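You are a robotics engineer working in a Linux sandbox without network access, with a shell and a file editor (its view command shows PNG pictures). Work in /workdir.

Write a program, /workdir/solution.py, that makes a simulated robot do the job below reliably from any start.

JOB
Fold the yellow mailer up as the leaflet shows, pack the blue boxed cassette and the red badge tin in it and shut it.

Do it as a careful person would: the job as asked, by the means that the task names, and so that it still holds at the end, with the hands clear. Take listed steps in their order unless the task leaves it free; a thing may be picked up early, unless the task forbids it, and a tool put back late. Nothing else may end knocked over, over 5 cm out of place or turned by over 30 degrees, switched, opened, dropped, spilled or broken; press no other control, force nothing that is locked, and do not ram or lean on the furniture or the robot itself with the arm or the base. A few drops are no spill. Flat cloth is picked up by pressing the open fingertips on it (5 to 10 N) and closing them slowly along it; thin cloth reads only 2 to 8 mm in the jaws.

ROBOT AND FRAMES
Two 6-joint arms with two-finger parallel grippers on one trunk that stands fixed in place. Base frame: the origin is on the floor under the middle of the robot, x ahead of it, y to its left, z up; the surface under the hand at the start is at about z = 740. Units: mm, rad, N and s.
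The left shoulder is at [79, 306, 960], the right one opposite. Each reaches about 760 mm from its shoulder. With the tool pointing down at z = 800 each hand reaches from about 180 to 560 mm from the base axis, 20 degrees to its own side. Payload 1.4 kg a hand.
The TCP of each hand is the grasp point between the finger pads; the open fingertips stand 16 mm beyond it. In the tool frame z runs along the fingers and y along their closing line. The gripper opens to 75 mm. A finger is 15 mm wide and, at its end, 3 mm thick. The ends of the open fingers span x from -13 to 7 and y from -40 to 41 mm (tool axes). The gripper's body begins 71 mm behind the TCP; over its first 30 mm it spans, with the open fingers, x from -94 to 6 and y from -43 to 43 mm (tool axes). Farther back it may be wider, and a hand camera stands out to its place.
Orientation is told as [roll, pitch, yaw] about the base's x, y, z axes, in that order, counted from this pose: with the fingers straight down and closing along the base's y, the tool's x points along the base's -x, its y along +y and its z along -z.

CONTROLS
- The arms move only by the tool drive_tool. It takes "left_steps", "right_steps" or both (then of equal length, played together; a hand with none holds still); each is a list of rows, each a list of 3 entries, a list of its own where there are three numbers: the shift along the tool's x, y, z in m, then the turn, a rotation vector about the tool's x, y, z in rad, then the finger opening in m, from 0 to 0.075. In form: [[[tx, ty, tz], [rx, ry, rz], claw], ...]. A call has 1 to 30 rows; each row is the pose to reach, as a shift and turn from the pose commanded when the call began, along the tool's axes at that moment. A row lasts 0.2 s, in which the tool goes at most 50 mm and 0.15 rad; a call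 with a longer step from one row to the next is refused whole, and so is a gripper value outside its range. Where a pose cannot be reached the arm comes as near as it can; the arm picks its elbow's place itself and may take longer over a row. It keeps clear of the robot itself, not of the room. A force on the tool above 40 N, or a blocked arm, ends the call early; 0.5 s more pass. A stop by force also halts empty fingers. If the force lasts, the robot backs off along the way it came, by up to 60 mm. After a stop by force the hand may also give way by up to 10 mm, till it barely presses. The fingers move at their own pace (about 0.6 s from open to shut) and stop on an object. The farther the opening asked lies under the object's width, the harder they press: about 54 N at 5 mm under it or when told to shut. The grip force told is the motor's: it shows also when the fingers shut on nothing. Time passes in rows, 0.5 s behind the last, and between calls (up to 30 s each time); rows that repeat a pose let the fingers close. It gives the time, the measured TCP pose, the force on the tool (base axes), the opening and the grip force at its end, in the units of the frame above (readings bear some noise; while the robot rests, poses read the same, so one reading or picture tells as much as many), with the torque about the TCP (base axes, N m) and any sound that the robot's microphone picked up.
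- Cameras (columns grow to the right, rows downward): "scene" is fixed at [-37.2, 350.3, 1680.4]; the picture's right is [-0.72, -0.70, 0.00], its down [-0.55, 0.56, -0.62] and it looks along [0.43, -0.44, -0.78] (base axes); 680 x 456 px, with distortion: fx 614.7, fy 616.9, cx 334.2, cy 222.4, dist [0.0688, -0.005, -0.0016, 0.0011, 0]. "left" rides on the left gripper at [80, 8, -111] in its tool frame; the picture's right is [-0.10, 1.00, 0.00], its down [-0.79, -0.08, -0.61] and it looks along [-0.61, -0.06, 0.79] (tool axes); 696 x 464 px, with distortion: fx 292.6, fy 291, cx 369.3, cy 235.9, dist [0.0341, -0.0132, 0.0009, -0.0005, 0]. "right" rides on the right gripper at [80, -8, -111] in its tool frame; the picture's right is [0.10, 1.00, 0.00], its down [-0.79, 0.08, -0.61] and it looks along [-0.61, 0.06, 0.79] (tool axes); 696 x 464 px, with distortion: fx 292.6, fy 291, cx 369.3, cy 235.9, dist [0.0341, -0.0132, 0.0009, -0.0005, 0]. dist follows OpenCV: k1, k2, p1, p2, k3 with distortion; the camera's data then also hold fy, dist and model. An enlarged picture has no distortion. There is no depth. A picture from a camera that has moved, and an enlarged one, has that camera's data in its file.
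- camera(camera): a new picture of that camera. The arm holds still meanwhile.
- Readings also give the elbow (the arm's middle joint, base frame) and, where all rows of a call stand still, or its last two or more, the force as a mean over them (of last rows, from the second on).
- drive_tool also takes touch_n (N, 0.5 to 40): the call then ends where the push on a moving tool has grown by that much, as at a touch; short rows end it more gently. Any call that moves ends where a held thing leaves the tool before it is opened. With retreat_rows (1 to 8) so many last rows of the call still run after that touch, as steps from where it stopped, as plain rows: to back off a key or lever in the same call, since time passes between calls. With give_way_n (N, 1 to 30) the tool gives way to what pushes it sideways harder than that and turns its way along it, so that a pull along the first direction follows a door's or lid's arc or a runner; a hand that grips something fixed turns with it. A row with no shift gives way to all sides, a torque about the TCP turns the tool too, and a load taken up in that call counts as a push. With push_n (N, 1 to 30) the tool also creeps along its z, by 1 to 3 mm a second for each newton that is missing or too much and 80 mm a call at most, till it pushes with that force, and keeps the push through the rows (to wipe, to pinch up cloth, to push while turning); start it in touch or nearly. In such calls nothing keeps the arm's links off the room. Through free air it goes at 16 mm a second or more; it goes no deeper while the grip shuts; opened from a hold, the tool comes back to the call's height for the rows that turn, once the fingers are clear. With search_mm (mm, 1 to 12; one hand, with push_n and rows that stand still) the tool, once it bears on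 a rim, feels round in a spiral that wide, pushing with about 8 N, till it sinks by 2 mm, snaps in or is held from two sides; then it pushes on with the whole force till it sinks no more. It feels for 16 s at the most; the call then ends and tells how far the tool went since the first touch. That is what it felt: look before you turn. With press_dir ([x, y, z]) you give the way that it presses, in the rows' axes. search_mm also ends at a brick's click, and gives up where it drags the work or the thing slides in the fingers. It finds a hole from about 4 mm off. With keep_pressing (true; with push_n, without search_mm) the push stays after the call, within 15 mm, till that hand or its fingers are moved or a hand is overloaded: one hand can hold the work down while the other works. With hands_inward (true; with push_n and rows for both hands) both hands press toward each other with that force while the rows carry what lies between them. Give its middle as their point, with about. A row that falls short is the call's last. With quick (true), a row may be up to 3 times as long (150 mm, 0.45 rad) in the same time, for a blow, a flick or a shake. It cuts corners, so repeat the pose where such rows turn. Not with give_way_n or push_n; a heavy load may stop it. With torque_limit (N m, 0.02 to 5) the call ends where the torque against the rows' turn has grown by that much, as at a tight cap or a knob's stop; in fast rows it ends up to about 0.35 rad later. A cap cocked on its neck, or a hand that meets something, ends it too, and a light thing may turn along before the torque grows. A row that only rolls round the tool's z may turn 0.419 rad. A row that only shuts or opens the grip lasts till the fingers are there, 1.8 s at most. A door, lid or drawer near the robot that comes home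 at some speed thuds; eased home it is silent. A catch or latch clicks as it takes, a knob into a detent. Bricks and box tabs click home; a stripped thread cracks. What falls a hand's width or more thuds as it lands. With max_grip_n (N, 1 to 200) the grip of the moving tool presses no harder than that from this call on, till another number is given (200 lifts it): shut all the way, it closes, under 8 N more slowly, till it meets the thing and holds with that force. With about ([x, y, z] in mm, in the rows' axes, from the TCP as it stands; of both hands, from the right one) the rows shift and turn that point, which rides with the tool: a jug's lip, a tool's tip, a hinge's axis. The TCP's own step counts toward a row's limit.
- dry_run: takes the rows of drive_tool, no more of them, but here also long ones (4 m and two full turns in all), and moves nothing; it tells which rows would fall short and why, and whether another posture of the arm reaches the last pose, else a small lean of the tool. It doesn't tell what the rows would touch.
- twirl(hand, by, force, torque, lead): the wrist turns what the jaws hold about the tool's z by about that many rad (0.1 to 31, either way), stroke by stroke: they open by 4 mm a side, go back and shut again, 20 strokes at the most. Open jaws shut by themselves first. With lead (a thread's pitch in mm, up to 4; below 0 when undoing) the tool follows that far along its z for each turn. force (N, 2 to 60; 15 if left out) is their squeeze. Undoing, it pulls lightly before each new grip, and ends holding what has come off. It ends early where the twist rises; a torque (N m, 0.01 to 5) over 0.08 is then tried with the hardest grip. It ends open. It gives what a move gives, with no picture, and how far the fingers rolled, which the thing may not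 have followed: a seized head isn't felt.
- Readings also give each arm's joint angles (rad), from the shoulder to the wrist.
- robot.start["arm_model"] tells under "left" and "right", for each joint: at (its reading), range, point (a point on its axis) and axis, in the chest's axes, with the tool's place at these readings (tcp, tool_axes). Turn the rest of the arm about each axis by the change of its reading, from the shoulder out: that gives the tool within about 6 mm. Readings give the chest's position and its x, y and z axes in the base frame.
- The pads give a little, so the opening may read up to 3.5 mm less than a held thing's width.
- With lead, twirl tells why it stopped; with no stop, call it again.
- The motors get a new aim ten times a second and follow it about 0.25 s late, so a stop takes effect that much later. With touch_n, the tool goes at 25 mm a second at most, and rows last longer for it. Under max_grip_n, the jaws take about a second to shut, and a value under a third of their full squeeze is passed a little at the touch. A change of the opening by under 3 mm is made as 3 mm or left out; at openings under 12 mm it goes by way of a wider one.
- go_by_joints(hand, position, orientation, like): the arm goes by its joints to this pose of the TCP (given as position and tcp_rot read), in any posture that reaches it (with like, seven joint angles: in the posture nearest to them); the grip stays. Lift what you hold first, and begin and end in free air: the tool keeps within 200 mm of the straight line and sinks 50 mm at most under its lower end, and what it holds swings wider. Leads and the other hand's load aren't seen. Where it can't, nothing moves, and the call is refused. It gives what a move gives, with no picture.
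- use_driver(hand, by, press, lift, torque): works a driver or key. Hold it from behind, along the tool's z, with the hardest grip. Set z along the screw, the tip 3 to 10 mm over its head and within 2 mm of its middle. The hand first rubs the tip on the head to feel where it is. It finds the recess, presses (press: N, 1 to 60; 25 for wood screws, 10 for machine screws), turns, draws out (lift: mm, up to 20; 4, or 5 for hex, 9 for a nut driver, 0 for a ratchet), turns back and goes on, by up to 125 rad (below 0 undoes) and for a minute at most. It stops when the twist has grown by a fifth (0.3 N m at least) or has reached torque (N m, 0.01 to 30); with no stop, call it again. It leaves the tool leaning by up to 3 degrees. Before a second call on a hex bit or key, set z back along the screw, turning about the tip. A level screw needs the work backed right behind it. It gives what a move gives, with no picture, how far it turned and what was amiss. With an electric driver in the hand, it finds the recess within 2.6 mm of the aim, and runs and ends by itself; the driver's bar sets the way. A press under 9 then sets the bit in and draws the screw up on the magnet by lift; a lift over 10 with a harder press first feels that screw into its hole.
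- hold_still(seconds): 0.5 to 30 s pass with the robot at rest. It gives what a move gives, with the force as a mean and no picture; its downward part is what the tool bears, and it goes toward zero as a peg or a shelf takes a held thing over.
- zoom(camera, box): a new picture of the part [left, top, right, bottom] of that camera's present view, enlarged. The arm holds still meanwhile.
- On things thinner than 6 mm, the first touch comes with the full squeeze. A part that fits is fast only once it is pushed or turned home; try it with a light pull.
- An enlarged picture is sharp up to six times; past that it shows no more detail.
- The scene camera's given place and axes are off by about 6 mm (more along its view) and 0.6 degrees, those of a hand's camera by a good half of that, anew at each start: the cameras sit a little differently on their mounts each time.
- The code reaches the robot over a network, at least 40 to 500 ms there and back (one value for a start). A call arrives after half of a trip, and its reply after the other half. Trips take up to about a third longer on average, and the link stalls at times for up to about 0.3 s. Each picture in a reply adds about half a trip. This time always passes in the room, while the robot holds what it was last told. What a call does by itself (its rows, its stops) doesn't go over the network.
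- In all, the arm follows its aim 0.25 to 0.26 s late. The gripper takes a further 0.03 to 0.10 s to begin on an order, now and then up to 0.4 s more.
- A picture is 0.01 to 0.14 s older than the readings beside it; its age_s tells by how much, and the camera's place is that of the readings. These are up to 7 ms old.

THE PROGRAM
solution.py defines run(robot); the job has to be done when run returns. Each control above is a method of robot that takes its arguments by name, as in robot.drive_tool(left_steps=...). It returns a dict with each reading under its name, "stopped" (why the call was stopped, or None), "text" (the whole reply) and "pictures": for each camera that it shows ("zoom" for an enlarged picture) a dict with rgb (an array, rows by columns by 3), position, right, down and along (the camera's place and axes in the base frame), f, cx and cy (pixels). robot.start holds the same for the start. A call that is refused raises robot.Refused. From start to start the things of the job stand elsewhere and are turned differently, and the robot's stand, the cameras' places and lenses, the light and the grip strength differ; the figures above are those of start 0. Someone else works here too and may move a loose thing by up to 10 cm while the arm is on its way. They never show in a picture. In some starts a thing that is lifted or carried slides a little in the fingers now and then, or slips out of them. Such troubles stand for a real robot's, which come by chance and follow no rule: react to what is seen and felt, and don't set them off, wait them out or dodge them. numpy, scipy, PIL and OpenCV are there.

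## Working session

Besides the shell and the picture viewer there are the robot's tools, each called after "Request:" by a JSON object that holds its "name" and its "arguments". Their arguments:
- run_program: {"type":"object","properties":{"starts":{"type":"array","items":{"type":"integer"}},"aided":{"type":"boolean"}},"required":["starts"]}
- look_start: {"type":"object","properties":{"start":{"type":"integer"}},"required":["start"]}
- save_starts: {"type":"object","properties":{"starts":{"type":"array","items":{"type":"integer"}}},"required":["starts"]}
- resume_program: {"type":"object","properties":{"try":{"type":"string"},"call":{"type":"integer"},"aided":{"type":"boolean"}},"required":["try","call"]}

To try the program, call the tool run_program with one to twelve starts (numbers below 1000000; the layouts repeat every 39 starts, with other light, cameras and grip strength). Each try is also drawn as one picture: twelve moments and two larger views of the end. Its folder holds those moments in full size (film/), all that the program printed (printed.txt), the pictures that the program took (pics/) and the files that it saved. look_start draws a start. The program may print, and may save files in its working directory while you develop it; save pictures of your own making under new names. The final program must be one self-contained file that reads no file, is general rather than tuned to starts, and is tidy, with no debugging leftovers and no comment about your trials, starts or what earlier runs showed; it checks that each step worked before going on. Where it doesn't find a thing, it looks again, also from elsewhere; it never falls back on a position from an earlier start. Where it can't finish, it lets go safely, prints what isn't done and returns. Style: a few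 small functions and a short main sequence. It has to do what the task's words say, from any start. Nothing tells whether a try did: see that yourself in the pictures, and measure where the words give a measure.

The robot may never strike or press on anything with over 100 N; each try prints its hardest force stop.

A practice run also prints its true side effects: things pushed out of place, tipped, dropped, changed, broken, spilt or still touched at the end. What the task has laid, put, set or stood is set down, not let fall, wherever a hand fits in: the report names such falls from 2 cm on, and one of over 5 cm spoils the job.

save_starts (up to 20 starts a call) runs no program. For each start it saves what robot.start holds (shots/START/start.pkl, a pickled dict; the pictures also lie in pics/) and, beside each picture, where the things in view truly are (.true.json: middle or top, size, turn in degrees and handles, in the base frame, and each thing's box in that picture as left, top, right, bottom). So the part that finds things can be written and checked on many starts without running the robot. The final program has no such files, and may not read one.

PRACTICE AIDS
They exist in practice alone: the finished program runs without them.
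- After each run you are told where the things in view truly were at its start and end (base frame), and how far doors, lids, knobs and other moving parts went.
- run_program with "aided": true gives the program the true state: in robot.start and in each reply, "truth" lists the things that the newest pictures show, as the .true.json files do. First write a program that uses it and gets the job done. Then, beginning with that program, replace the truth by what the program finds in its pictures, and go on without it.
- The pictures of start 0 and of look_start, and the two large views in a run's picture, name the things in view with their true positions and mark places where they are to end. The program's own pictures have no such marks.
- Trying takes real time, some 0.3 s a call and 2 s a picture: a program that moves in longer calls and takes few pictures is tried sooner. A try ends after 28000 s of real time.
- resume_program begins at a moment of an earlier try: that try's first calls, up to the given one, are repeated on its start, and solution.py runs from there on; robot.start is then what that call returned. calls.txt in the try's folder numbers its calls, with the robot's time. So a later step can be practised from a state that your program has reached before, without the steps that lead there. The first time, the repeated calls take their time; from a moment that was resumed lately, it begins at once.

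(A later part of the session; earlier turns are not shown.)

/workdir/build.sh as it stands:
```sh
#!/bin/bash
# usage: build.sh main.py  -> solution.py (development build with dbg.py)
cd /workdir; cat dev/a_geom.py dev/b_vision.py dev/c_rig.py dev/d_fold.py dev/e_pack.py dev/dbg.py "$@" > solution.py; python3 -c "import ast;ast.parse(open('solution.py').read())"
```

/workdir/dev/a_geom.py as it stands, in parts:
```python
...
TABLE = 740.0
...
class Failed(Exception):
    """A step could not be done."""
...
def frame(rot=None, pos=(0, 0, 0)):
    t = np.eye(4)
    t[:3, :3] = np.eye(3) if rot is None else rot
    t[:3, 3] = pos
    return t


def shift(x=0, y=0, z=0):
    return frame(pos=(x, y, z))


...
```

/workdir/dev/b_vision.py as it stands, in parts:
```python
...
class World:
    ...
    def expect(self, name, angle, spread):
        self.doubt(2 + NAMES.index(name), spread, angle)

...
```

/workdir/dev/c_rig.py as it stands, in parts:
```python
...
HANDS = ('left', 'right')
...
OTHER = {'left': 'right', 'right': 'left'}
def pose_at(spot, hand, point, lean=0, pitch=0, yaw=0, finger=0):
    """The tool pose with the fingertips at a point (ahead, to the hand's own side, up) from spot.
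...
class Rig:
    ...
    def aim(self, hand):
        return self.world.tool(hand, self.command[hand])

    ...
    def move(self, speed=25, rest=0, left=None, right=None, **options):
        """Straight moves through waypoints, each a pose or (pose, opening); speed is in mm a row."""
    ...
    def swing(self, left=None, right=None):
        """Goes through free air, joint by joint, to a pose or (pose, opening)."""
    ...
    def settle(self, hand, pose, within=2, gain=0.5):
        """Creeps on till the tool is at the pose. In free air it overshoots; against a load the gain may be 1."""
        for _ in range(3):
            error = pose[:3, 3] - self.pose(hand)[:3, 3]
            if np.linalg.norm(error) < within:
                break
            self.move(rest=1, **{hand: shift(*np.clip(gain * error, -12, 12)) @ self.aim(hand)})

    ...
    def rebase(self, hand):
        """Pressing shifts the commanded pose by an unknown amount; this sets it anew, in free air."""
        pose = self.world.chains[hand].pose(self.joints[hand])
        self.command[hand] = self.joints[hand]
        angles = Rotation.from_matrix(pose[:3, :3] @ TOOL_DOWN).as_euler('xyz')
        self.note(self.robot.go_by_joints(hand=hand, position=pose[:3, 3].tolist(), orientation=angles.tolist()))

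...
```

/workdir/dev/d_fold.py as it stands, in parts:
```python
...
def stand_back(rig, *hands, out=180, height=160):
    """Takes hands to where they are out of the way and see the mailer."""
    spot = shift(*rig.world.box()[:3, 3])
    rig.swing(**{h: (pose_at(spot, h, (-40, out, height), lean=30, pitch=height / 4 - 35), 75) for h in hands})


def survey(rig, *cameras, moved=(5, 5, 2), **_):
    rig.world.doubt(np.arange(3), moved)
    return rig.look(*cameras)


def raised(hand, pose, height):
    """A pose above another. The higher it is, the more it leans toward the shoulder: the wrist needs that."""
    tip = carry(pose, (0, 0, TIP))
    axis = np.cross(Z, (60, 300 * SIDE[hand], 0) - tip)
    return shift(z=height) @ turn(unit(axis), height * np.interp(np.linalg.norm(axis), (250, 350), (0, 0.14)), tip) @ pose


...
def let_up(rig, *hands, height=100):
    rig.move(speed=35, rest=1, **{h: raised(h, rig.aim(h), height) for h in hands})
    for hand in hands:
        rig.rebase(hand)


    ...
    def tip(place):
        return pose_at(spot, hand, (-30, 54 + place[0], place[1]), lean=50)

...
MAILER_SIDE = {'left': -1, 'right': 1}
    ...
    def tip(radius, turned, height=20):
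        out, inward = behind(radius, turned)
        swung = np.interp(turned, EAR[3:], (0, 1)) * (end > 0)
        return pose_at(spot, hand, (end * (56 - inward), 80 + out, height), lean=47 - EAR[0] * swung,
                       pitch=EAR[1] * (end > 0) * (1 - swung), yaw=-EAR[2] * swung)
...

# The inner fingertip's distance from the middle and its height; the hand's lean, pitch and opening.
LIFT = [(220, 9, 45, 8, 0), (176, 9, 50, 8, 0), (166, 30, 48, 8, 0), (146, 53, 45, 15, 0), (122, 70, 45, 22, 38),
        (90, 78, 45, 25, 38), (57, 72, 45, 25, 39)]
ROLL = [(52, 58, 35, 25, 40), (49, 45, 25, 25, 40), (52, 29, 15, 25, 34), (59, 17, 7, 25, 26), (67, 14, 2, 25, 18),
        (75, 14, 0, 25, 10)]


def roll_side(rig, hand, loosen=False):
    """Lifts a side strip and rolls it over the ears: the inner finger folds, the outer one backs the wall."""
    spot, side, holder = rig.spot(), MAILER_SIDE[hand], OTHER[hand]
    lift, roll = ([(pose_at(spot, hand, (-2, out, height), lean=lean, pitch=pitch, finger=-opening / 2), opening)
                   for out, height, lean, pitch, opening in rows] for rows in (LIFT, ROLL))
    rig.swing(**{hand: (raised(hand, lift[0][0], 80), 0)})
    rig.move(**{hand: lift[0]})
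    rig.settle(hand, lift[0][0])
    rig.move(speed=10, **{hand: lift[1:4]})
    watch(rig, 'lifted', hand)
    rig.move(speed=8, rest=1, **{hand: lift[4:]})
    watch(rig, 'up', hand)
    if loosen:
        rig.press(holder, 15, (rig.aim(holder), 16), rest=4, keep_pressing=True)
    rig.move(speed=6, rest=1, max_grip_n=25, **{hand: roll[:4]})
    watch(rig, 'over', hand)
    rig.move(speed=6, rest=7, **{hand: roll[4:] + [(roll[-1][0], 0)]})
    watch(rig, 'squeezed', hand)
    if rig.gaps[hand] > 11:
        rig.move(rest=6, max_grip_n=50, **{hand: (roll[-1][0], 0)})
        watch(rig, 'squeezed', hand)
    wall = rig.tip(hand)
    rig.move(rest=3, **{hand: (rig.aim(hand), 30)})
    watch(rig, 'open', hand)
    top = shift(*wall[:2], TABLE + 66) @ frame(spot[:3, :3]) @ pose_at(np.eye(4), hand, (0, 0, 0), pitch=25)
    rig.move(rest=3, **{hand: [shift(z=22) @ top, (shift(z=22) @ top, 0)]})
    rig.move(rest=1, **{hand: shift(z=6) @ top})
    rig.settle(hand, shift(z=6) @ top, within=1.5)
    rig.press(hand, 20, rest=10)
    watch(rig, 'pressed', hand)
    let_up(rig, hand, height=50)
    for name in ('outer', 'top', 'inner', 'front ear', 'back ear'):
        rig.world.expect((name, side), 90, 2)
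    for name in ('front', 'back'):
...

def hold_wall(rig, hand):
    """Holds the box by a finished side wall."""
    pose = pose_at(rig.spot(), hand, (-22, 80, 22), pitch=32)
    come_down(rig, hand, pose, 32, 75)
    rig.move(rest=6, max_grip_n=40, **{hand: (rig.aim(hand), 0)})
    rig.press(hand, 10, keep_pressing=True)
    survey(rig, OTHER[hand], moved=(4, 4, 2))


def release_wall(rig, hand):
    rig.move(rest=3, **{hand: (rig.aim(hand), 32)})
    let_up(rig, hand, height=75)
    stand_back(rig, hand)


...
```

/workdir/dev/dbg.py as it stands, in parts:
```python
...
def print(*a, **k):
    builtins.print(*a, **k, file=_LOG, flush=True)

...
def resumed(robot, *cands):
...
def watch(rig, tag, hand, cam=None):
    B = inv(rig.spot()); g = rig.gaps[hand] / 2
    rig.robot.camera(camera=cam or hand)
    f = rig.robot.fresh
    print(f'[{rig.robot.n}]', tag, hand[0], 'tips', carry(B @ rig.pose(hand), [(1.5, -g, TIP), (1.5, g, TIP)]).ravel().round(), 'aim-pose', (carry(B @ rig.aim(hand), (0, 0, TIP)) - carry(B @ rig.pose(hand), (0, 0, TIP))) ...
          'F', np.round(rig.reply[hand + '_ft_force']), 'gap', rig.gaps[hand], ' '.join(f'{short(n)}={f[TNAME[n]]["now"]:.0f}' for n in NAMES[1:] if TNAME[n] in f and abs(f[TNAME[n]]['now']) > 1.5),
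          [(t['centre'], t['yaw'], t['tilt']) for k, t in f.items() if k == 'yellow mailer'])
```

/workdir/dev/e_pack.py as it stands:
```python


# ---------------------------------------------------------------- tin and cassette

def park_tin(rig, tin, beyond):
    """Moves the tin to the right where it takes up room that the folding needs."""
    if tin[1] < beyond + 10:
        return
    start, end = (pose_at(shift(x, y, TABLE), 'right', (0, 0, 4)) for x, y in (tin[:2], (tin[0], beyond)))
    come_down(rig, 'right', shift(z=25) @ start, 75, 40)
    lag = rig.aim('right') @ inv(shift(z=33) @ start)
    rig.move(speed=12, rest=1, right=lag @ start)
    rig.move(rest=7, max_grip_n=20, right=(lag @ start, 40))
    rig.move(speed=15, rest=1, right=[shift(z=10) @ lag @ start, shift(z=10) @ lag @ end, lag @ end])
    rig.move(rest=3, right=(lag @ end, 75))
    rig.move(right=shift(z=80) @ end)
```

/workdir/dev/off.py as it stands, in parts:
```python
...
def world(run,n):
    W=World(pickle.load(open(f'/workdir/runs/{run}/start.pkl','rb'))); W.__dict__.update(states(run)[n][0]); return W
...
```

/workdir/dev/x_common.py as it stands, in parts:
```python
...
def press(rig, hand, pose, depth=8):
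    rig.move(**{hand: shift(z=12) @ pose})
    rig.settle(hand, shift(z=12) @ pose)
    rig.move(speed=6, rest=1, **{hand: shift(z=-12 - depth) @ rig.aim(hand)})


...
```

```bash
cd /workdir && cat dev/b_vision.py
```

```text
# ---------------------------------------------------------------- pictures

class View:
    """A picture, its lens, and where the robot says that it was taken."""

    def __init__(self, camera, picture, joints, gaps):
        self.camera, self.joints, self.gaps = camera, joints, gaps
        self.told = frame(np.transpose([picture[k] for k in ('right', 'down', 'along')]), picture['position'])
        self.focal = np.array([picture['f'], picture.get('fy') or picture['f']])
        self.centre = np.array([picture['cx'], picture['cy']])
        self.dist = np.array(picture['dist'] if 'dist' in picture else np.zeros(5), float)
        self.rgb = cv2.GaussianBlur(picture['rgb'].astype(np.float32), (0, 0), 0.7)
        self.size = np.array(self.rgb.shape[1::-1])
        _, green, blue = np.moveaxis(self.rgb, 2, 0)
        self.glow = green - blue
        self.yellow = self.glow / (green + blue + 15)

    def project(self, pose, points):
        """Pixels of points; those behind or far beside the camera land outside the picture."""
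        p = carry(inv(pose), points)
        x, y = np.moveaxis(np.clip(p[..., :2] / np.maximum(p[..., 2:], 1e-3), -2, 2), -1, 0)
        k1, k2, p1, p2, k3 = self.dist
        r2 = np.minimum(x * x + y * y, 3)
        gain = 1 + r2 * (k1 + r2 * (k2 + r2 * k3))
        return self.centre + self.focal * np.stack([x * gain + 2 * p1 * x * y + p2 * (r2 + 2 * x * x),
                                                    y * gain + 2 * p2 * x * y + p1 * (r2 + 2 * y * y)], -1)

    def shows(self, pixels, margin=3):
        return ((pixels > margin) & (pixels < self.size - 1 - margin)).all(-1)


def sample(image, pixels):
    return map_coordinates(image, [pixels[..., 1], pixels[..., 0]], order=1, mode='nearest')


def hidden_by_card(frames, eye, points, owner):
    hidden = np.zeros(len(points), bool)
    for k, t in enumerate(frames.values()):
        start, ends = carry(inv(t), eye), carry(inv(t), points)
        with np.errstate(divide='ignore', invalid='ignore'):
            part = start[2] / (start[2] - ends[:, 2])
            hit = start + part[:, None] * (ends - start)
            ahead = (part > 0) & ((1 - part) * np.linalg.norm(ends - start, axis=1) > 2)
        hidden |= ahead & (panel_at(hit) == k) & (owner != k)
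    return hidden


def visible_edges(frames, eye):
    """Samples on the edges that bound the card as seen from eye: flat points, normals, panels."""
    side = np.array([np.sign(carry(inv(t), eye)[2]) for t in frames.values()])
    crease = EDGE_BEYOND >= 0
    keep = ~crease | (side[EDGE_OWNER] != side[EDGE_BEYOND])
    points = EDGE_POINTS + HALF_CARD * (side[EDGE_OWNER, None] * Z + 0.7 * crease[:, None] * EDGE_NORMALS)
    stack = np.array(list(frames.values()))[EDGE_OWNER]
    world = place(stack, points)
    facing = abs(np.sum(stack[:, :3, 2] * (world - eye), 1)) / np.linalg.norm(world - eye, axis=1)
    keep &= (facing > 0.12) & ~hidden_by_card(frames, eye, place(stack, points - 2 * EDGE_NORMALS), EDGE_OWNER)
    keep &= ~hidden_by_card(frames, eye, world, EDGE_OWNER)
    return points[keep], EDGE_NORMALS[keep], EDGE_OWNER[keep]


def place(stack, points):
    return np.einsum('nij,nj->ni', stack[:, :3, :3], points) + stack[:, :3, 3]


def edge_strength(view, pixels, normals, steps):
    """How much the card seems to end at each of so many steps along the normals (0 to about 1)."""
    line = pixels[:, None] + normals[:, None] * np.arange(steps[0] - 2, steps[-1] + 2.1, 0.5)[:, None]
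    yellow, glow = sample(view.yellow, line), sample(view.glow, line)
    drop = (glow[:, 3:-5] - glow[:, 5:-3]) / (glow[:, :-8].clip(0) + 10) + yellow[:, 3:-5] - yellow[:, 5:-3]
    return drop * np.clip((yellow[:, :-8] - 0.3) / 0.15, 0, 1)


def find_edges(view, pixels, normals, reach):
    """Offsets along the normals to the card's edges within reach, and which of them were found."""
    steps = np.arange(-np.ceil(reach.max()), np.ceil(reach.max()) + 0.1, 0.5)
    strength = edge_strength(view, pixels, normals, steps)
    best = np.argmax(np.minimum(strength, 0.35 + 0.2 * strength) * np.clip(1 - 0.5 * (steps / reach[:, None]) ** 2, 0, 1), 1)
    best = np.clip(best, 1, len(steps) - 2)
    a, b, c = (strength[np.arange(len(best)), best + i] for i in (-1, 0, 1))
    offsets = steps[best] + 0.5 * np.clip(0.5 * (a - c) / np.minimum(a - 2 * b + c, -1e-6), -1, 1)
    return offsets, (b > 0.1) & (abs(offsets) < reach)


# ---------------------------------------------------------------- what is known of the scene

class World:
    """Mean and covariance of the mailer's pose and folds, the joints' errors and the cameras' errors."""

    BOX, FOLDS, SCENE = slice(0, 3), slice(3, 19), slice(43, 49)
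    OFFSETS = {'left': slice(19, 25), 'right': slice(31, 37)}
    MOUNTS = {'left': slice(25, 31), 'right': slice(37, 43), 'scene': SCENE}
    JITTER = np.array([1.0, 1.0, 1.0, 0.3, 0.3, 0.3])

    def __init__(self, start):
        self.chains = {h: Chain(start['arm_model'][h], np.array(start['chest position'])) for h in self.OFFSETS}
        self.lens = {h: inv(read_pose(start, h)) @ View(h, start['pictures'][h], None, None).told for h in self.chains}
        arm = [0.8, 0.6, 0.6, 1.8, 1.8, 1.8, 3, 3, 3.5, 0.35, 0.35, 0.35]
        self.x = np.zeros(49)
        self.cov = np.diag(np.r_[15, 15, 4, [0.2] * 16, arm, arm, 5, 5, 8, 0.6, 0.6, 0.6] ** 2)

    def box(self, x=None):
        x = self.x if x is None else x
        return shift(x[0], x[1], TABLE + HALF_CARD) @ turn(Z, x[2])

    def panels(self, x=None):
        return folded(self.box(x), (self.x if x is None else x)[self.FOLDS])

    def angle(self, name):
        return self.x[2 + NAMES.index(name)]

    def doubt(self, index, spread, value=None):
        """Something may have changed by about spread, or is now near value."""
        self.cov[index, index] += np.square(spread)
        if value is not None:
            self.x[index] = value

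    def expect(self, name, angle, spread):
        self.doubt(2 + NAMES.index(name), spread, angle)

    def tool(self, hand, joints, x=None):
        """Where a tool truly is at these readings."""
        return self.chains[hand].pose(joints + (self.x if x is None else x)[self.OFFSETS[hand]])

    def camera(self, view, x=None):
        x = self.x if x is None else x
        mount = twist(x[self.MOUNTS[view.camera]])
        if view.camera == 'scene':
            return view.told @ mount
        return self.tool(view.camera, view.joints[view.camera], x) @ self.lens[view.camera] @ mount

    def hand_mask(self, view):
        """Where in the picture the hands and forearms are."""
        mask = np.zeros(view.size[::-1], np.uint8)
        pose = self.camera(view)
        for hand, chain in self.chains.items():
            tool = self.tool(hand, view.joints[hand])
            pieces = [carry(tool, p) for p in hand_hulls(view.gaps[hand])[:4 if hand == view.camera else 6]]
            if hand != view.camera:
                joints = [carry(t, p) for t, p in zip(chain.links(view.joints[hand]), chain.points)]
                ball = 45 * np.r_[np.eye(3), -np.eye(3)]
                pieces += [np.r_[a + ball, b + ball] for a, b in zip(joints[1:4], joints[2:5])]
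            for piece in pieces:
                piece = np.concatenate([piece + part * (piece[:, None] - piece) for part in (0.25, 0.5)]).reshape(-1, 3)
                piece = piece[carry(inv(pose), piece)[:, 2] > 15]
                if len(piece):
                    cv2.fillConvexPoly(mask, cv2.convexHull(view.project(pose, piece).astype(np.int32)), 1)
        return cv2.dilate(mask, np.ones((9, 9), np.uint8))

    def edges(self, view, mask, x, pose):
        """Visible edge samples: flat points, their panels, their pixels and their normals there."""
        frames = self.panels(x)
        points, normals, owner = visible_edges(frames, pose[:3, 3])
        stack = np.array(list(frames.values()))[owner]
        pixels, out, along = (view.project(pose, place(stack, points + d))
                              for d in (0, normals / 2, np.cross(Z, normals) / 2))
        across = (along - pixels) @ [[0, 1], [-1, 0]]
        across *= (np.sign(np.sum(across * (out - pixels), 1)) / (np.linalg.norm(across, axis=1) + 1e-9))[:, None]
        keep = view.shows(pixels) & (sample(mask, pixels) == 0)
        return points[keep], owner[keep], pixels[keep], across[keep]

    def slopes(self, view, x, pose, points, owner):
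        """How the pixels of these samples move with the state and with the picture's own jitter."""
        frames = self.panels(x)
        world = place(np.array(list(frames.values()))[owner], points)
        pixels = view.project(pose, world)
        jac = np.zeros((len(points), 2, len(x) + 6))
        for i in range(19):
            nudged = np.array(list(self.panels(x + 0.1 * (np.arange(len(x)) == i)).values()))
            jac[..., i] = (view.project(pose, place(nudged[owner], points)) - pixels) / 0.1
        for i in range(6):
            jac[..., len(x) + i] = (view.project(pose @ twist(0.1 * np.eye(6)[i]), world) - pixels) / 0.1
        before = inv(self.camera(view, x))
        for i in np.r_[self.MOUNTS[view.camera], self.OFFSETS.get(view.camera, slice(0))]:
            move = before @ self.camera(view, x + 0.1 * (np.arange(len(x)) == i))
            jac[..., i] = jac[..., len(x):] @ np.r_[move[:3, 3], rotvec(move)] / 0.1
        return jac

    def fit(self, views):
        """Corrects the state by the card's edges in these pictures. Gives the share of edges found, by panel."""
        n = len(self.x)
        prior = np.r_[self.x, np.zeros(6 * len(views))]
        cov = np.diag(np.r_[np.zeros(n), np.tile(self.JITTER, len(views)) ** 2])
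        cov[:n, :n] = self.cov
        state, stiffness, masks = prior.copy(), np.linalg.inv(cov), [self.hand_mask(v) for v in views]
        for narrowing in (1, 1, 0.7, 0.5, 0.3, 0.2, 0.1, 0.05, 0, 0):
            rows, offsets, reaches, noises, owners, hits = [], [], [], [], [], []
            for k, view in enumerate(views):
                own = slice(n + 6 * k, n + 6 * k + 6)
                pose = self.camera(view, state[:n]) @ twist(state[own])
                points, owner, pixels, across = self.edges(view, masks[k], state[:n], pose)
                if not len(points):
                    continue
                slope = np.einsum('ni,nij->nj', across, self.slopes(view, state[:n], pose, points, owner))
                jac = np.zeros((len(points), len(state)))
                jac[:, :n], jac[:, own] = slope[:, :n], slope[:, n:]
                scale = np.linalg.norm(slope[:, n:n + 2], axis=1)
                reach = np.clip(3 * narrowing * np.sqrt(np.sum(jac @ cov * jac, 1)), 2 + scale, 50)
                offset, hit = find_edges(view, pixels, across, reach)
                for part, values in zip((rows, offsets, reaches, noises, owners, hits),
                                        (jac, offset, reach, 1 + scale, owner, hit)):
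                    part.append(values)
            if not rows:
                return {}
            jac, offset, reach, noise, owner, hit = map(np.concatenate, (rows, offsets, reaches, noises, owners, hits))
            step = np.zeros(len(state))
            for tolerance in (1, 0.5, 0.3, 0.3, 0.3):
                weight = hit / (1 + ((offset - jac @ step) / (tolerance * reach)) ** 2) ** 2
                weight /= noise ** 2 + (0.5 * reach * (narrowing > 0)) ** 2
                information = stiffness + jac.T * weight @ jac
                step = np.linalg.solve(information, jac.T * weight @ offset - stiffness @ (state - prior))
            state += step
        self.x, self.cov = state[:n], np.linalg.inv(information)[:n, :n]
        good = hit & (abs(offset - jac @ step) < 0.7 * noise)
        return {NAMES[k]: (good[owner == k].sum(), (owner == k).sum()) for k in np.unique(owner)}

    def locate(self, views):
        """Fits the pictures; where that fails, seeks the mailer farther off. Gives the edges found, by panel."""
        before = self.x.copy(), self.cov.copy()
        for reach, turned in ((0, 0), (120, 40)):
            if reach:
                self.search(views, reach, turned)
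            found = self.fit(views)
            good, total = np.sum([(0, 0), *found.values()], 0)
            if good > max(0.5 * total, 30):
                return found
            self.x, self.cov = before[0].copy(), before[1].copy()
        return {}

    def search(self, views, reach, turned):
        """Seeks the mailer's place within reach (mm, degrees) by where the pictures are yellow."""
        frames = folded(shift(z=TABLE + HALF_CARD), self.x[self.FOLDS])
        points = place(np.array(list(frames.values()))[panel_at(CARD_POINTS)], CARD_POINTS)
        maps = []
        for view in views:
            pose = self.camera(view)
            votes = np.where(view.yellow > 0.3, 1.0, -1.0) * (self.hand_mask(view) == 0)
            votes[[0, -1]] = votes[:, [0, -1]] = 0
            maps.append((view, pose, cv2.blur(votes, (5, 5))))
        best = self.x[:3]
        for spans, steps in (((reach, reach, turned), (20, 20, 10)), ((20, 20, 10), (5, 5, 2.5))):
            xs, ys, yaws = (b + np.arange(-(a // s), a // s + 1) * s for b, a, s in zip(best, spans, steps))
            places = np.array([(x, y, 0) for x in xs for y in ys])
            scores = np.array([sum(sample(votes, view.project(pose, places[:, None] + carry(turn(Z, yaw), points))).sum(1)
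                                   for view, pose, votes in maps) for yaw in yaws])
            i, k = np.unravel_index(scores.argmax(), scores.shape)
            best = np.r_[places[k, :2], yaws[i]]
        self.cov[:3], self.cov[:, :3] = 0, 0
        self.doubt(np.arange(3), (10, 10, 3), best)

    def fit_fingertips(self, view):
        """Corrects a hand camera's mount by where it sees the open fingertips. Tells whether it saw both."""
        tips = np.array([(6.5, s * (view.gaps[view.camera] / 2 + 1.5), 15.3) for s in (-1, 1)])
        mount = self.MOUNTS[view.camera]

        def pixels(x):
            return view.project(self.lens[view.camera] @ twist(x[mount]), tips).ravel()
        seen = [fingertip(view, guess) for guess in pixels(self.x).reshape(2, 2)]
        if any(p is None for p in seen):
            return False
        return self.correct(pixels, np.ravel(seen), 0.7)

    def touched(self, hand, joints, gap, height):
        """Corrects an arm's errors by the height at which its fingertips bear on something."""
        ends = np.concatenate([finger[:4] for finger in hand_hulls(gap)[:2]])
        self.correct(lambda x: carry(self.tool(hand, joints, x), ends)[:, 2].min(keepdims=True), height, 0.8)

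    def correct(self, predict, seen, noise):
        """Takes in a measurement unless it is implausible."""
        now = predict(self.x)
        jac = np.transpose([(predict(self.x + 0.1 * e) - now) / 0.1 for e in np.eye(len(self.x))])
        error, spread = seen - now, jac @ self.cov @ jac.T + noise ** 2 * np.eye(len(now))
        if error @ np.linalg.solve(spread, error) > 25:
            return False
        gain = self.cov @ jac.T @ np.linalg.inv(spread)
        self.x, self.cov = self.x + gain @ error, self.cov - gain @ jac @ self.cov
        return True


def fingertip(view, guess):
    """The apex of the dark finger that points up the picture near guess, or None."""
    u, v = np.round(guess).astype(int) - 30
    patch = cv2.resize(view.rgb[v:v + 70, u:u + 60, 0], None, fx=4, fy=4, interpolation=cv2.INTER_CUBIC)
    ground, finger = np.median(patch[:60]), np.percentile(patch[-30:], 8)
    _, labels = cv2.connectedComponents((patch < (ground + finger) / 2).astype(np.uint8))
    blob = labels == np.bincount(labels[-1][labels[-1] > 0], minlength=2).argmax()
    rows, columns = np.nonzero(blob)
    if finger > 0.6 * ground or not len(rows) or not 0 < rows.min() < 230 or not 40 < blob[rows.min() + 40].sum() < 88:
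        return None
    return u + columns[rows < rows.min() + 10].mean() / 4 - 0.375, v + rows.min() / 4 - 0.5
```

```bash
cd /workdir && sed -n 28,45p runs/043_start1/calls.txt | cut -c1-160; tail -n 62 runs/043_start1/calls.txt | head -n 12 | cut -c1-200; cat > dev/x5.py <<'EOF'


def run(robot):
    rig, c = resumed(robot, ('043_start1', 334)); W = rig.world
    hand, holder = 'right', 'left'
    spot = rig.spot()
    def P(out, height, lean, opening, pitch=25):
        return pose_at(spot, hand, (-2, out, height), lean=lean, pitch=pitch, finger=-opening / 2), opening
    try:
        rig.press(holder, 15, (rig.aim(holder), 16), rest=4, keep_pressing=True)
        rig.move(speed=6, rest=1, **{hand: [P(57, 60, 45, 39), P(57, 50, 45, 39)]})
        watch(rig, 'a', hand)
        rig.move(speed=4, rest=1, **{hand: [P(57, 44, 45, 39)]})
        watch(rig, 'b', hand)
        rig.press(hand, 12, rest=10)
        watch(rig, 'c12', hand)
        rig.press(hand, 22, rest=30)
        watch(rig, 'c22', hand)
        rig.press(hand, 22, rest=30)
        watch(rig, 'c22', hand)
        rig.command[hand] = rig.joints[hand]
        rig.move(speed=6, rest=1, max_grip_n=50, **{hand: [P(56, 36, 30, 34), P(58, 24, 18, 29)]})
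        watch(rig, 'd', hand)
        rig.move(speed=6, rest=1, **{hand: [P(63, 16, 6, 23)]})
        watch(rig, 'e', hand)
        rig.move(speed=6, rest=6, **{hand: [P(75, 14, 0, 10), (P(75, 14, 0, 10)[0], 0)]})
        watch(rig, 'squeezed', hand)
        rig.move(rest=3, **{hand: (rig.aim(hand), 30)})
        watch(rig, 'open', hand)
        top = pose_at(spot, hand, (0, 78, 66), pitch=25)
        rig.move(rest=3, **{hand: [shift(z=22) @ top, (shift(z=22) @ top, 0)]})
        watch(rig, 'above', hand)
    except Failed as e:
        print('FAILED', e)
    rig.robot.hold_still(seconds=0.5)
EOF
./build.sh dev/x_common.py dev/x5.py
```

```text
28 43.0 s drive_tool
29 44.1 s drive_tool
30 44.4 s camera
31 46.3 s drive_tool
32 47.2 s go_by_joints
33 50.6 s drive_tool
34 52.3 s drive_tool
35 52.8 s camera
36 54.2 s drive_tool
37 55.6 s drive_tool
38 56.8 s drive_tool
39 59.3 s drive_tool
40 61.9 s drive_tool
41 64.7 s drive_tool
42 67.3 s drive_tool
43 68.8 s drive_tool
44 69.1 s camera
45 70.8 s drive_tool
333 621.7 s drive_tool
334 621.9 s camera
335 624.0 s drive_tool
336 627.4 s drive_tool
337 627.6 s camera
338 631.1 s drive_tool
339 631.3 s camera
340 633.6 s drive_tool
341 633.8 s camera
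342 637.9 s drive_tool
343 639.1 s drive_tool
344 642.0 s drive_tool
```

Request:
{"name": "resume_program", "arguments": {"try": "043_start1", "call": 334, "aided": true}}

```text
start 1: the program ran to its end; ended at 664 s after 24 calls; force stops 0; side effects: tape mailer is still touched; tape mailer left side is still touched; picture: runs/044_start1/film.png
truly, at the start (base frame, mm): yellow mailer middle [380.0, -99.0, 741.0], turned -87.0 degrees; blue boxed cassette middle [346.0, 243.0, 783.0], turned -89.0 degrees; yellow mailer inside top [384.0, -98.0, 743.0], turned -87.0 degrees; red badge tin middle [313.0, -359.0, 749.0], turned 164.0 degrees; yellow mailer left front ear middle [290.0, 0.0, 741.0], turned to -0.0 degrees (shut 90.0, open 0.0); yellow mailer left wall top middle [371.0, 49.0, 741.0], turned to 0.0 degrees (shut 90.0, open 0.0); yellow mailer left inner wall middle [369.0, 82.0, 741.0], turned to 0.0 degrees (shut 90.0, open 0.0); yellow mailer left outer wall middle [373.0, 15.0, 741.0], turned to -0.0 degrees (shut 90.0, open 0.0); yellow mailer right front ear middle [303.0, -207.0, 741.0], turned to -0.0 degrees (shut 90.0, open 0.0); yellow mailer right outer wall middle [387.0, -213.0, 741.0], turned to -0.0 degrees (shut 90.0, open 0.0); yellow mailer right wall top middle [389.0, -246.0, 741.0], turned to 0.0 degrees (shut 90.0, open 0.0); yellow mailer front wall middle [296.0, -104.0, 741.0], turned to 0.0 degrees (shut 90.0, open 0.0); yellow mailer right inner wall middle [391.0, -280.0, 741.0], turned to 0.0 degrees (shut 90.0, open 0.0); yellow mailer left back ear middle [456.0, 10.0, 741.0], turned to 0.0 degrees (shut 90.0, open 0.0); yellow mailer right back ear middle [469.0, -197.0, 741.0],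 turned to 0.0 degrees (shut 90.0, open 0.0); cassette stand middle [346.0, 243.0, 750.0], turned -89.0 degrees
truly, at the end (base frame, mm): yellow mailer middle [391.0, -169.0, 741.0], turned -90.0 degrees; blue boxed cassette middle [346.0, 243.0, 783.0], turned -89.0 degrees; yellow mailer inside top [395.0, -169.0, 743.0], turned -90.0 degrees; red badge tin middle [313.0, -442.0, 749.0], turned 163.0 degrees; yellow mailer right wall top middle [391.0, -249.0, 803.0], turned to 80.7 degrees (shut 90.0, open 0.0); yellow mailer left front ear middle [361.0, -89.0, 771.0], turned to 90.1 degrees (shut 90.0, open 0.0); yellow mailer left back ear middle [423.0, -87.0, 771.0], turned to 86.2 degrees (shut 90.0, open 0.0); yellow mailer left outer wall middle [391.0, -55.0, 742.0], turned to 0.0 degrees (shut 90.0, open 0.0); yellow mailer right inner wall middle [391.0, -245.0, 774.0], turned to 98.5 degrees (shut 90.0, open 0.0); yellow mailer right outer wall middle [391.0, -252.0, 772.0], turned to 89.6 degrees (shut 90.0, open 0.0); yellow mailer right front ear middle [361.0, -249.0, 771.0], turned to 89.5 degrees (shut 90.0, open 0.0); yellow mailer left wall top middle [392.0, -21.0, 742.0], turned to -0.2 degrees (shut 90.0, open 0.0); yellow mailer right back ear middle [422.0, -249.0, 771.0], turned to 89.5 degrees (shut 90.0, open 0.0); yellow mailer front wall middle [337.0, -169.0, 772.0], turned to 89.3 degrees (shut 90.0, open 0.0); yellow mailer right lid wing middle [471.0, -263.0, 850.0], turned to 1.2 degrees (shut 90.0, open 0.0); yellow mailer back wall middle [446.0, -169.0, 772.0], turned to 87.9 degrees (shut 90.0, open 0.0)
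truly, parts that move: yellow mailer left front ear turns from 90 (shut) to 0 (open) degrees: -0 at the start, -0 to 93.6 on the way, 90.1 at the end; yellow mailer left wall top turns from 90 (shut) to 0 (open) degrees: 0 at the start, -0.5 to 0 on the way, -0.2 at the end; yellow mailer left inner wall turns from 90 (shut) to 0 (open) degrees: 0 at the start, 0 to 23.5 on the way, 23.5 at the end; yellow mailer left outer wall turns from 90 (shut) to 0 (open) degrees: -0 at the start, -0 to 1.4 on the way, 0 at the end; yellow mailer right front ear turns from 90 (shut) to 0 (open) degrees: -0 at the start, -0 to 92.9 on the way, 89.5 at the end; yellow mailer right outer wall turns from 90 (shut) to 0 (open) degrees: -0 at the start, -0 to 90.5 on the way, 89.6 at the end; yellow mailer right wall top turns from 90 (shut) to 0 (open) degrees: 0 at the start, 0 to 97.9 on the way, 80.7 at the end; yellow mailer front wall turns from 90 (shut) to 0 (open) degrees: 0 at the start, 0 to 92.7 on the way, 89.3 at the end
```

```bash
cd /workdir && cat > lg <<'EOF'
#!/bin/bash
# newest log(s): lg [run glob] [width]
d=${1:-$(ls -d runs/* | tail -n 1)}
[ -d "$d" ] || d=$(ls -d runs/$1* | tail -n 1)
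echo $d; cut -c1-${2:-330} $d/log.txt
EOF
chmod +x lg; ./lg | sed 's/ front earL.*//'
```

```text
runs/044_start1
resumed ('043_start1', 334) 0.6256092582734785
[337] a r tips [ -0. -84.  26.  -0. -57.  53.] aim-pose [-2.  0. -3.] F [-1. -3.  7.] gap 38.4 front=91 back=85 front earR=90 back earR=90 outerR=90 topR=66 innerR=60
[339] b r tips [  1. -84.  21.   0. -57.  49.] aim-pose [-2. -0. -5.] F [-3. -4. 11.] gap 38.4 front=91 back=85 front earR=90 back earR=90 outerR=90 topR=68 innerR=66
[341] c12 r tips [  2. -84.  17.   1. -57.  45.] aim-pose [-3. -0. -1.] F [-7. -4. 13.] gap 38.7 front=90 back=85 front earR=89 back earR=89 outerR=89 topR=90 innerR=47
[344] c22 r tips [  5. -82.  10.   3. -54.  41.] aim-pose [-6. -3.  5.] F [-11. -12.  28.] gap 41.6 front=89 back=86 front earR=89 back earR=89 outerR=89 topR=98 innerR=46
[347] c22 r tips [  6. -81.  10.   4. -54.  42.] aim-pose [-7. -3.  4.] F [-11. -12.  28.] gap 41.9 front=89 back=86 front earR=89 back earR=89 outerR=89 topR=98 innerR=45
[349] d r tips [  1. -83.   5.   1. -56.  13.] aim-pose [-3. -2. 10.] F [-1.  1.  3.] gap 28.2 front=89 back=86 front earR=89 back earR=89 outerR=89 topR=98 innerR=63
[351] e r tips [  0. -81.   5.   0. -55.   8.] aim-pose [-2. -6.  8.] F [-6. -4. 18.] gap 26.2 front=89 back=86 front earR=89 back earR=89 outerR=89 topR=95 innerR=67
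   [352] drive_tool: None | heard: click, click
[353] squeezed r tips [  1. -82.   4.   1. -73.   4.] aim-pose [-3. -3. 10.] F [ 2. -0. 10.] gap 8.6 front=89 back=86 front earR=90 back earR=90 outerR=90 topR=81 innerR=100
[355] open r tips [   0. -100.    6.    1.  -71.    4.] aim-pose [-2.  6.  9.] F [ 0. -1. 10.] gap 29.4 front=89 back=88 front earR=90 back earR=90 outerR=90 topR=81 innerR=100
[357] above r tips [ -2. -79.  74.  -2. -79.  74.] aim-pose [ 2.  1. 14.] F [ 5.  0. -3.] gap 0.0 front=89 back=88 front earR=90 back earR=90 outerR=90 topR=81 innerR=98
```

```bash
cd /workdir && python3 - <<'EOF'
import re
s=open('dev/d_fold.py').read()
a=s.index("# The inner fingertip's distance"); b=s.index("def hold_wall")
s=s[:a]+'''# The inner fingertip's distance from the middle and its height; the hand's lean, pitch and opening.
LIFT = [(220, 9, 45, 8, 0), (176, 9, 50, 8, 0), (166, 30, 48, 8, 0), (146, 53, 45, 15, 0), (122, 70, 45, 22, 38),
        (90, 78, 45, 25, 38), (57, 72, 45, 25, 39)]
ROLL = [(57, 47, 45, 25, 39), (56, 36, 30, 25, 34), (58, 24, 18, 25, 29), (63, 16, 6, 25, 23), (75, 14, 0, 25, 10)]


def roll_side(rig, hand, loosen=False):
    """Lifts a side strip and rolls it over the ears: the inner finger folds, the outer one backs the wall."""
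    spot, side, holder = rig.spot(), MAILER_SIDE[hand], OTHER[hand]
    lift, roll = ([(pose_at(spot, hand, (-2, out, height), lean=lean, pitch=pitch, finger=-opening / 2), opening)
                   for out, height, lean, pitch, opening in rows] for rows in (LIFT, ROLL))
    rig.swing(**{hand: (raised(hand, lift[0][0], 80), 0)})
    rig.move(**{hand: lift[0]})
    rig.settle(hand, lift[0][0])
    rig.move(speed=10, **{hand: lift[1:4]})
    watch(rig, 'lifted', hand)
    rig.move(speed=8, rest=1, **{hand: lift[4:]})
    watch(rig, 'up', hand)
    if loosen:
        rig.press(holder, 15, (rig.aim(holder), 16), rest=4, keep_pressing=True)
    rig.move(speed=6, rest=1, **{hand: roll[0]})
    rig.press(hand, 18, rest=44)
    watch(rig, 'creased', hand)
    rig.rebase(hand)
    rig.move(speed=6, rest=7, max_grip_n=50, **{hand: roll[1:] + [(roll[-1][0], 0)]})
    watch(rig, 'squeezed', hand)
    wall = rig.tip(hand)
    rig.move(rest=3, **{hand: (rig.aim(hand), 30)})
    watch(rig, 'open', hand)
    top = shift(*wall[:2], TABLE + 66) @ frame(spot[:3, :3]) @ pose_at(np.eye(4), hand, (0, 0, 0), pitch=25)
    rig.move(rest=3, **{hand: [shift(z=22) @ top, (shift(z=22) @ top, 0)]})
    rig.move(rest=1, **{hand: shift(z=6) @ top})
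    rig.settle(hand, shift(z=6) @ top, within=1.5)
    rig.press(hand, 20, rest=10)
    watch(rig, 'pressed', hand)
    let_up(rig, hand, height=50)
    for name in ('outer', 'top', 'inner', 'front ear', 'back ear'):
        rig.world.expect((name, side), 90, 2)
    for name in ('front', 'back'):
        rig.world.expect(name, 88, 2)
    stand_back(rig, hand)
    survey(rig, hand, moved=(4, 4, 2))


'''+s[b:]
open('dev/d_fold.py','w').write(s)
EOF
cat > dev/x5.py <<'EOF'


def run(robot):
    rig, c = resumed(robot, ('043_start1', 327)); W = rig.world
    try:
        roll_side(rig, 'right', True)
        let_up(rig, 'left', height=100)
        stand_back(rig, 'left')
        hold_wall(rig, 'right')
        roll_side(rig, 'left')
        release_wall(rig, 'right')
        survey(rig, *HANDS)
    except Failed as e:
        print('FAILED', e)
    rig.robot.hold_still(seconds=0.5)
EOF
./build.sh dev/x_common.py dev/x5.py
```

```text
(no output)
```

Request:
{"name": "resume_program", "arguments": {"try": "043_start1", "call": 327, "aided": true}}

```text
start 1: the program ran to its end; ended at 743 s after 70 calls; force stops 0; side effects: tape mailer left inner is still touched; picture: runs/045_start1/film.png
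truly, at the start (base frame, mm): yellow mailer middle [380.0, -99.0, 741.0], turned -87.0 degrees; blue boxed cassette middle [346.0, 243.0, 783.0], turned -89.0 degrees; yellow mailer inside top [384.0, -98.0, 743.0], turned -87.0 degrees; red badge tin middle [313.0, -359.0, 749.0], turned 164.0 degrees; yellow mailer left front ear middle [290.0, 0.0, 741.0], turned to -0.0 degrees (shut 90.0, open 0.0); yellow mailer left wall top middle [371.0, 49.0, 741.0], turned to 0.0 degrees (shut 90.0, open 0.0); yellow mailer left inner wall middle [369.0, 82.0, 741.0], turned to 0.0 degrees (shut 90.0, open 0.0); yellow mailer left outer wall middle [373.0, 15.0, 741.0], turned to -0.0 degrees (shut 90.0, open 0.0); yellow mailer right front ear middle [303.0, -207.0, 741.0], turned to -0.0 degrees (shut 90.0, open 0.0); yellow mailer right outer wall middle [387.0, -213.0, 741.0], turned to -0.0 degrees (shut 90.0, open 0.0); yellow mailer right wall top middle [389.0, -246.0, 741.0], turned to 0.0 degrees (shut 90.0, open 0.0); yellow mailer front wall middle [296.0, -104.0, 741.0], turned to 0.0 degrees (shut 90.0, open 0.0); yellow mailer right inner wall middle [391.0, -280.0, 741.0], turned to 0.0 degrees (shut 90.0, open 0.0); yellow mailer left back ear middle [456.0, 10.0, 741.0], turned to 0.0 degrees (shut 90.0, open 0.0); yellow mailer right back ear middle [469.0, -197.0, 741.0], turned to 0.0 degrees (shut 90.0, open 0.0); cassette stand middle [346.0, 243.0, 750.0], turned -89.0 degrees
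truly, at the end (base frame, mm): yellow mailer middle [401.0, -128.0, 791.0], turned -91.0 degrees; blue boxed cassette middle [346.0, 243.0, 783.0], turned -89.0 degrees; yellow mailer inside top [405.0, -128.0, 791.0], turned -91.0 degrees; red badge tin middle [313.0, -442.0, 749.0], turned 163.0 degrees; yellow mailer left inner wall middle [413.0, 2.0, 906.0], turned to 25.8 degrees (shut 90.0, open 0.0); yellow mailer left wall top middle [408.0, -9.0, 876.0], turned to 1.3 degrees (shut 90.0, open 0.0); yellow mailer left outer wall middle [405.0, -32.0, 851.0], turned to 19.5 degrees (shut 90.0, open 0.0); yellow mailer left front ear middle [371.0, -75.0, 867.0], turned to 87.6 degrees (shut 90.0, open 0.0); yellow mailer right inner wall middle [415.0, -271.0, 788.0], turned to 53.4 degrees (shut 90.0, open 0.0); yellow mailer left back ear middle [442.0, -66.0, 849.0], turned to 86.0 degrees (shut 90.0, open 0.0); yellow mailer right front ear middle [369.0, -221.0, 791.0], turned to 81.2 degrees (shut 90.0, open 0.0); yellow mailer right wall top middle [408.0, -265.0, 757.0], turned to 27.4 degrees (shut 90.0, open 0.0); yellow mailer right lid wing middle [509.0, -251.0, 821.0], turned to 1.1 degrees (shut 90.0, open 0.0); yellow mailer right outer wall middle [404.0, -232.0, 754.0], turned to 30.3 degrees (shut 90.0, open 0.0); yellow mailer left lid wing middle [511.0, -83.0, 908.0], turned to 0.1 degrees (shut 90.0, open 0.0); yellow mailer right back ear middle [440.0, -211.0, 773.0], turned to 84.6 degrees (shut 90.0, open 0.0)
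truly, parts that move: yellow mailer left front ear turns from 90 (shut) to 0 (open) degrees: -0 at the start, -0 to 93.6 on the way, 87.6 at the end; yellow mailer left wall top turns from 90 (shut) to 0 (open) degrees: 0 at the start, -0.5 to 3 on the way, 1.3 at the end; yellow mailer left inner wall turns from 90 (shut) to 0 (open) degrees: 0 at the start, 0 to 25.8 on the way, 25.8 at the end; yellow mailer left outer wall turns from 90 (shut) to 0 (open) degrees: -0 at the start, -0.3 to 40.6 on the way, 19.5 at the end; yellow mailer right front ear turns from 90 (shut) to 0 (open) degrees: -0 at the start, -0 to 93 on the way, 81.2 at the end; yellow mailer right outer wall turns from 90 (shut) to 0 (open) degrees: -0 at the start, -0 to 90.5 on the way, 30.3 at the end; yellow mailer right wall top turns from 90 (shut) to 0 (open) degrees: 0 at the start, 0 to 97.8 on the way, 27.4 at the end; yellow mailer front wall turns from 90 (shut) to 0 (open) degrees: 0 at the start, 0 to 92.7 on the way, 72 at the end
```

```bash
cd /workdir && ./lg
```

```text
runs/045_start1
resumed ('043_start1', 327) 0.5665581556223387
[332] lifted r tips [  -5. -151.   49.   -5. -151.   49.] aim-pose [3. 5. 4.] F [ 2. -6. -3.] gap 0.0 front=92 back=85 front earR=86 back earR=85 outerR=25 topR=9 innerR=42 front earL=90 back earL=90 innerL=24 [([387.0, -172.0, 742.0], -91.0, 0)]
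[334] up r tips [ -1. -84.  46.  -2. -57.  73.] aim-pose [-1. -0. -1.] F [ 2. -4.  2.] gap 38.1 front=92 back=85 front earR=93 back earR=91 outerR=90 topR=38 innerR=46 front earL=90 back earL=90 innerL=24 [([389.0, -171.0, 741.0], -90.0, 0)]
[339] creased r tips [  5. -82.  11.   3. -55.  42.] aim-pose [-6. -2.  7.] F [-11. -11.  27.] gap 41.0 front=89 back=86 front earR=89 back earR=89 outerR=89 topR=98 innerR=45 front earL=90 back earL=86 innerL=24 [([390.0, -170.0, 741.0], -90.0, 0)]
[342] squeezed r tips [  5. -82.  18.   5. -59.  19.] aim-pose [-7. -9. -5.] F [-4. -5.  6.] gap 22.7 front=89 back=86 front earR=89 back earR=89 outerR=89 topR=96 innerR=66 front earL=90 back earL=86 innerL=24 [([390.0, -170.0, 741.0], -90.0, 0)]
[344] open r tips [  4. -88.  16.   4. -59.  17.] aim-pose [-6. -6. -3.] F [-2.  1.  3.] gap 29.8 front=89 back=86 front earR=89 back earR=89 outerR=89 topR=97 innerR=65 front earL=90 back earL=86 innerL=24 [([390.0, -170.0, 741.0], -90.0, 0)]
[350] pressed r tips [ 12. -68.   9.  12. -68.   9.] aim-pose [-6. -1. 62.] F [1. 1. 8.] gap 0.0 front=88 back=86 front earR=80 back earR=85 outerR=28 topR=61 innerR=37 front earL=90 back earL=86 innerL=24 [([390.0, -170.0, 741.0], -90.0, 0)]
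[354] fit2 r found 0 box [ 378.7 -165.7  -90.1] err [-11.3   4.3  -0.1] tilt 0 front 88/86 back 88/86 lid -24/-25 back earR 90/85! topR 90/46! innerR 90/27! front earL 91/90 back earL 91/86! innerL 24/24
[363] fit4 l found 0 box [ 378.7 -165.7  -90.1] err [-22.3 -28.7   0.9] tilt 50 OVERRIDE front 88/72! back 88/85 front earR 90/77! back earR 85/84 outerR 90/35! topR 46/17! innerR 27/89! front earL 91/88 innerL 24/25
[369] lifted l tips [ -5. 149.  50.  -5. 149.  50.] aim-pose [ 3. -3.  3.] F [ 7.  1. -3.] gap 0.0 back=85 front earR=77 back earR=84 outerR=8 topR=7 innerR=85 front earL=88 back earL=86 outerL=38 topL=3 innerL=26 [([401.0, -109.0, 753.0], -90.0, 8)]
[371] up l tips [-4. 58. 71. -4. 85. 44.] aim-pose [ 2. -1.  0.] F [-3.  4.  2.] gap 38.1 front=72 back=85 front earR=77 back earR=84 outerR=32 topR=9 innerR=92 front earL=88 back earL=86 outerL=16 [([403.0, -130.0, 805.0], -91.0, 41)]
[375] creased l tips [ 6. 46. 31.  7. 71.  2.] aim-pose [-9. 12. 17.] F [ 0.  9. 12.] gap 37.8 front=72 back=85 front earR=77 back earR=84 outerR=31 topR=16 innerR=80 front earL=88 back earL=86 outerL=16 [([406.0, -123.0, 793.0], -92.0, 35)]
[378] squeezed l tips [-2. 78. 16. -2. 78. 16.] aim-pose [-0.  2. -2.] F [-2.  4.  2.] gap 0.0 front=72 back=84 lid=-25 front earR=81 back earR=86 outerR=68 topR=2 innerR=92 front earL=88 back earL=86 outerL=30 [([406.0, -163.0, 823.0], -92.0, 70)]
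[380] open l tips [-2. 63. 16. -2. 94. 15.] aim-pose [ 0.  1. -2.] F [1. 1. 2.] gap 30.1 front=72 back=84 lid=-25 front earR=81 back earR=86 outerR=68 topR=2 innerR=92 front earL=88 back earL=86 outerL=31 [([407.0, -163.0, 823.0], -92.0, 70)]
[386] pressed l tips [ 3. 72.  8.  3. 72.  8.] aim-pose [-3.  6. 60.] F [-0.  1.  4.] gap 0.0 front=72 back=84 lid=-25 front earR=81 back earR=86 outerR=68 topR=6 innerR=88 front earL=88 back earL=86 outerL=41 [([408.0, -163.0, 823.0], -92.0, 71)]
[390] fit6 l found 0 box [ 401. -137.  -91.] err [ -9. -17.   1.] tilt 32 OVERRIDE front 88/72! front earR 77/81 back earR 85/85 outerR 35/32 topR 17/8! innerR 89/84! front earL 90/88 back earL 90/86 outerL 90/19! topL 90/1! innerL 90/26!
[396] fit8 lr found 0 box [ 410. -120.  -92.] err [ 9.  8. -1.] tilt 30 front earR 77/81 back earR 85/85 outerR 35/30! topR 8/27! innerR 84/53! front earL 90/88 back earL 90/86 outerL 19/20 innerL 26/26
```

```bash
cd /workdir && python3 - <<'EOF'
s=open('dev/d_fold.py').read()
s=s.replace("ROLL = [(57, 47, 45, 25, 39), (56, 36, 30, 25, 34), (58, 24, 18, 25, 29), (63, 16, 6, 25, 23), (75, 14, 0, 25, 10)]",
"ROLL = [(57, 47, 45, 25, 39), (55, 32, 30, 25, 34), (53, 16, 14, 25, 33), (52, 0, 2, 25, 33), (75, 3, 0, 25, 10)]")
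s=s.replace("""    rig.move(speed=6, rest=7, max_grip_n=50, **{hand: roll[1:] + [(roll[-1][0], 0)]})
    watch(rig, 'squeezed', hand)
""","""    rig.move(speed=6, rest=1, **{hand: roll[1:4]})
    watch(rig, 'down', hand)
    rig.move(speed=3, rest=6, max_grip_n=50, **{hand: [roll[4], (shift(z=3) @ roll[4][0], 0)]})
    watch(rig, 'squeezed', hand)
    if rig.gaps[hand] > 11:
        raise Failed('jammed')
""")
s=s.replace("""    rig.press(hand, 20, rest=10)
    watch(rig, 'pressed', hand)
""","""    rig.press(hand, 20, rest=10)
    watch(rig, 'pressed', hand)
    if rig.tip(hand)[2] < TABLE + 55:
        raise Failed('sprung')
""")
open('dev/d_fold.py','w').write(s)
EOF
./build.sh dev/x_common.py dev/x5.py
```

```text
(no output)
```

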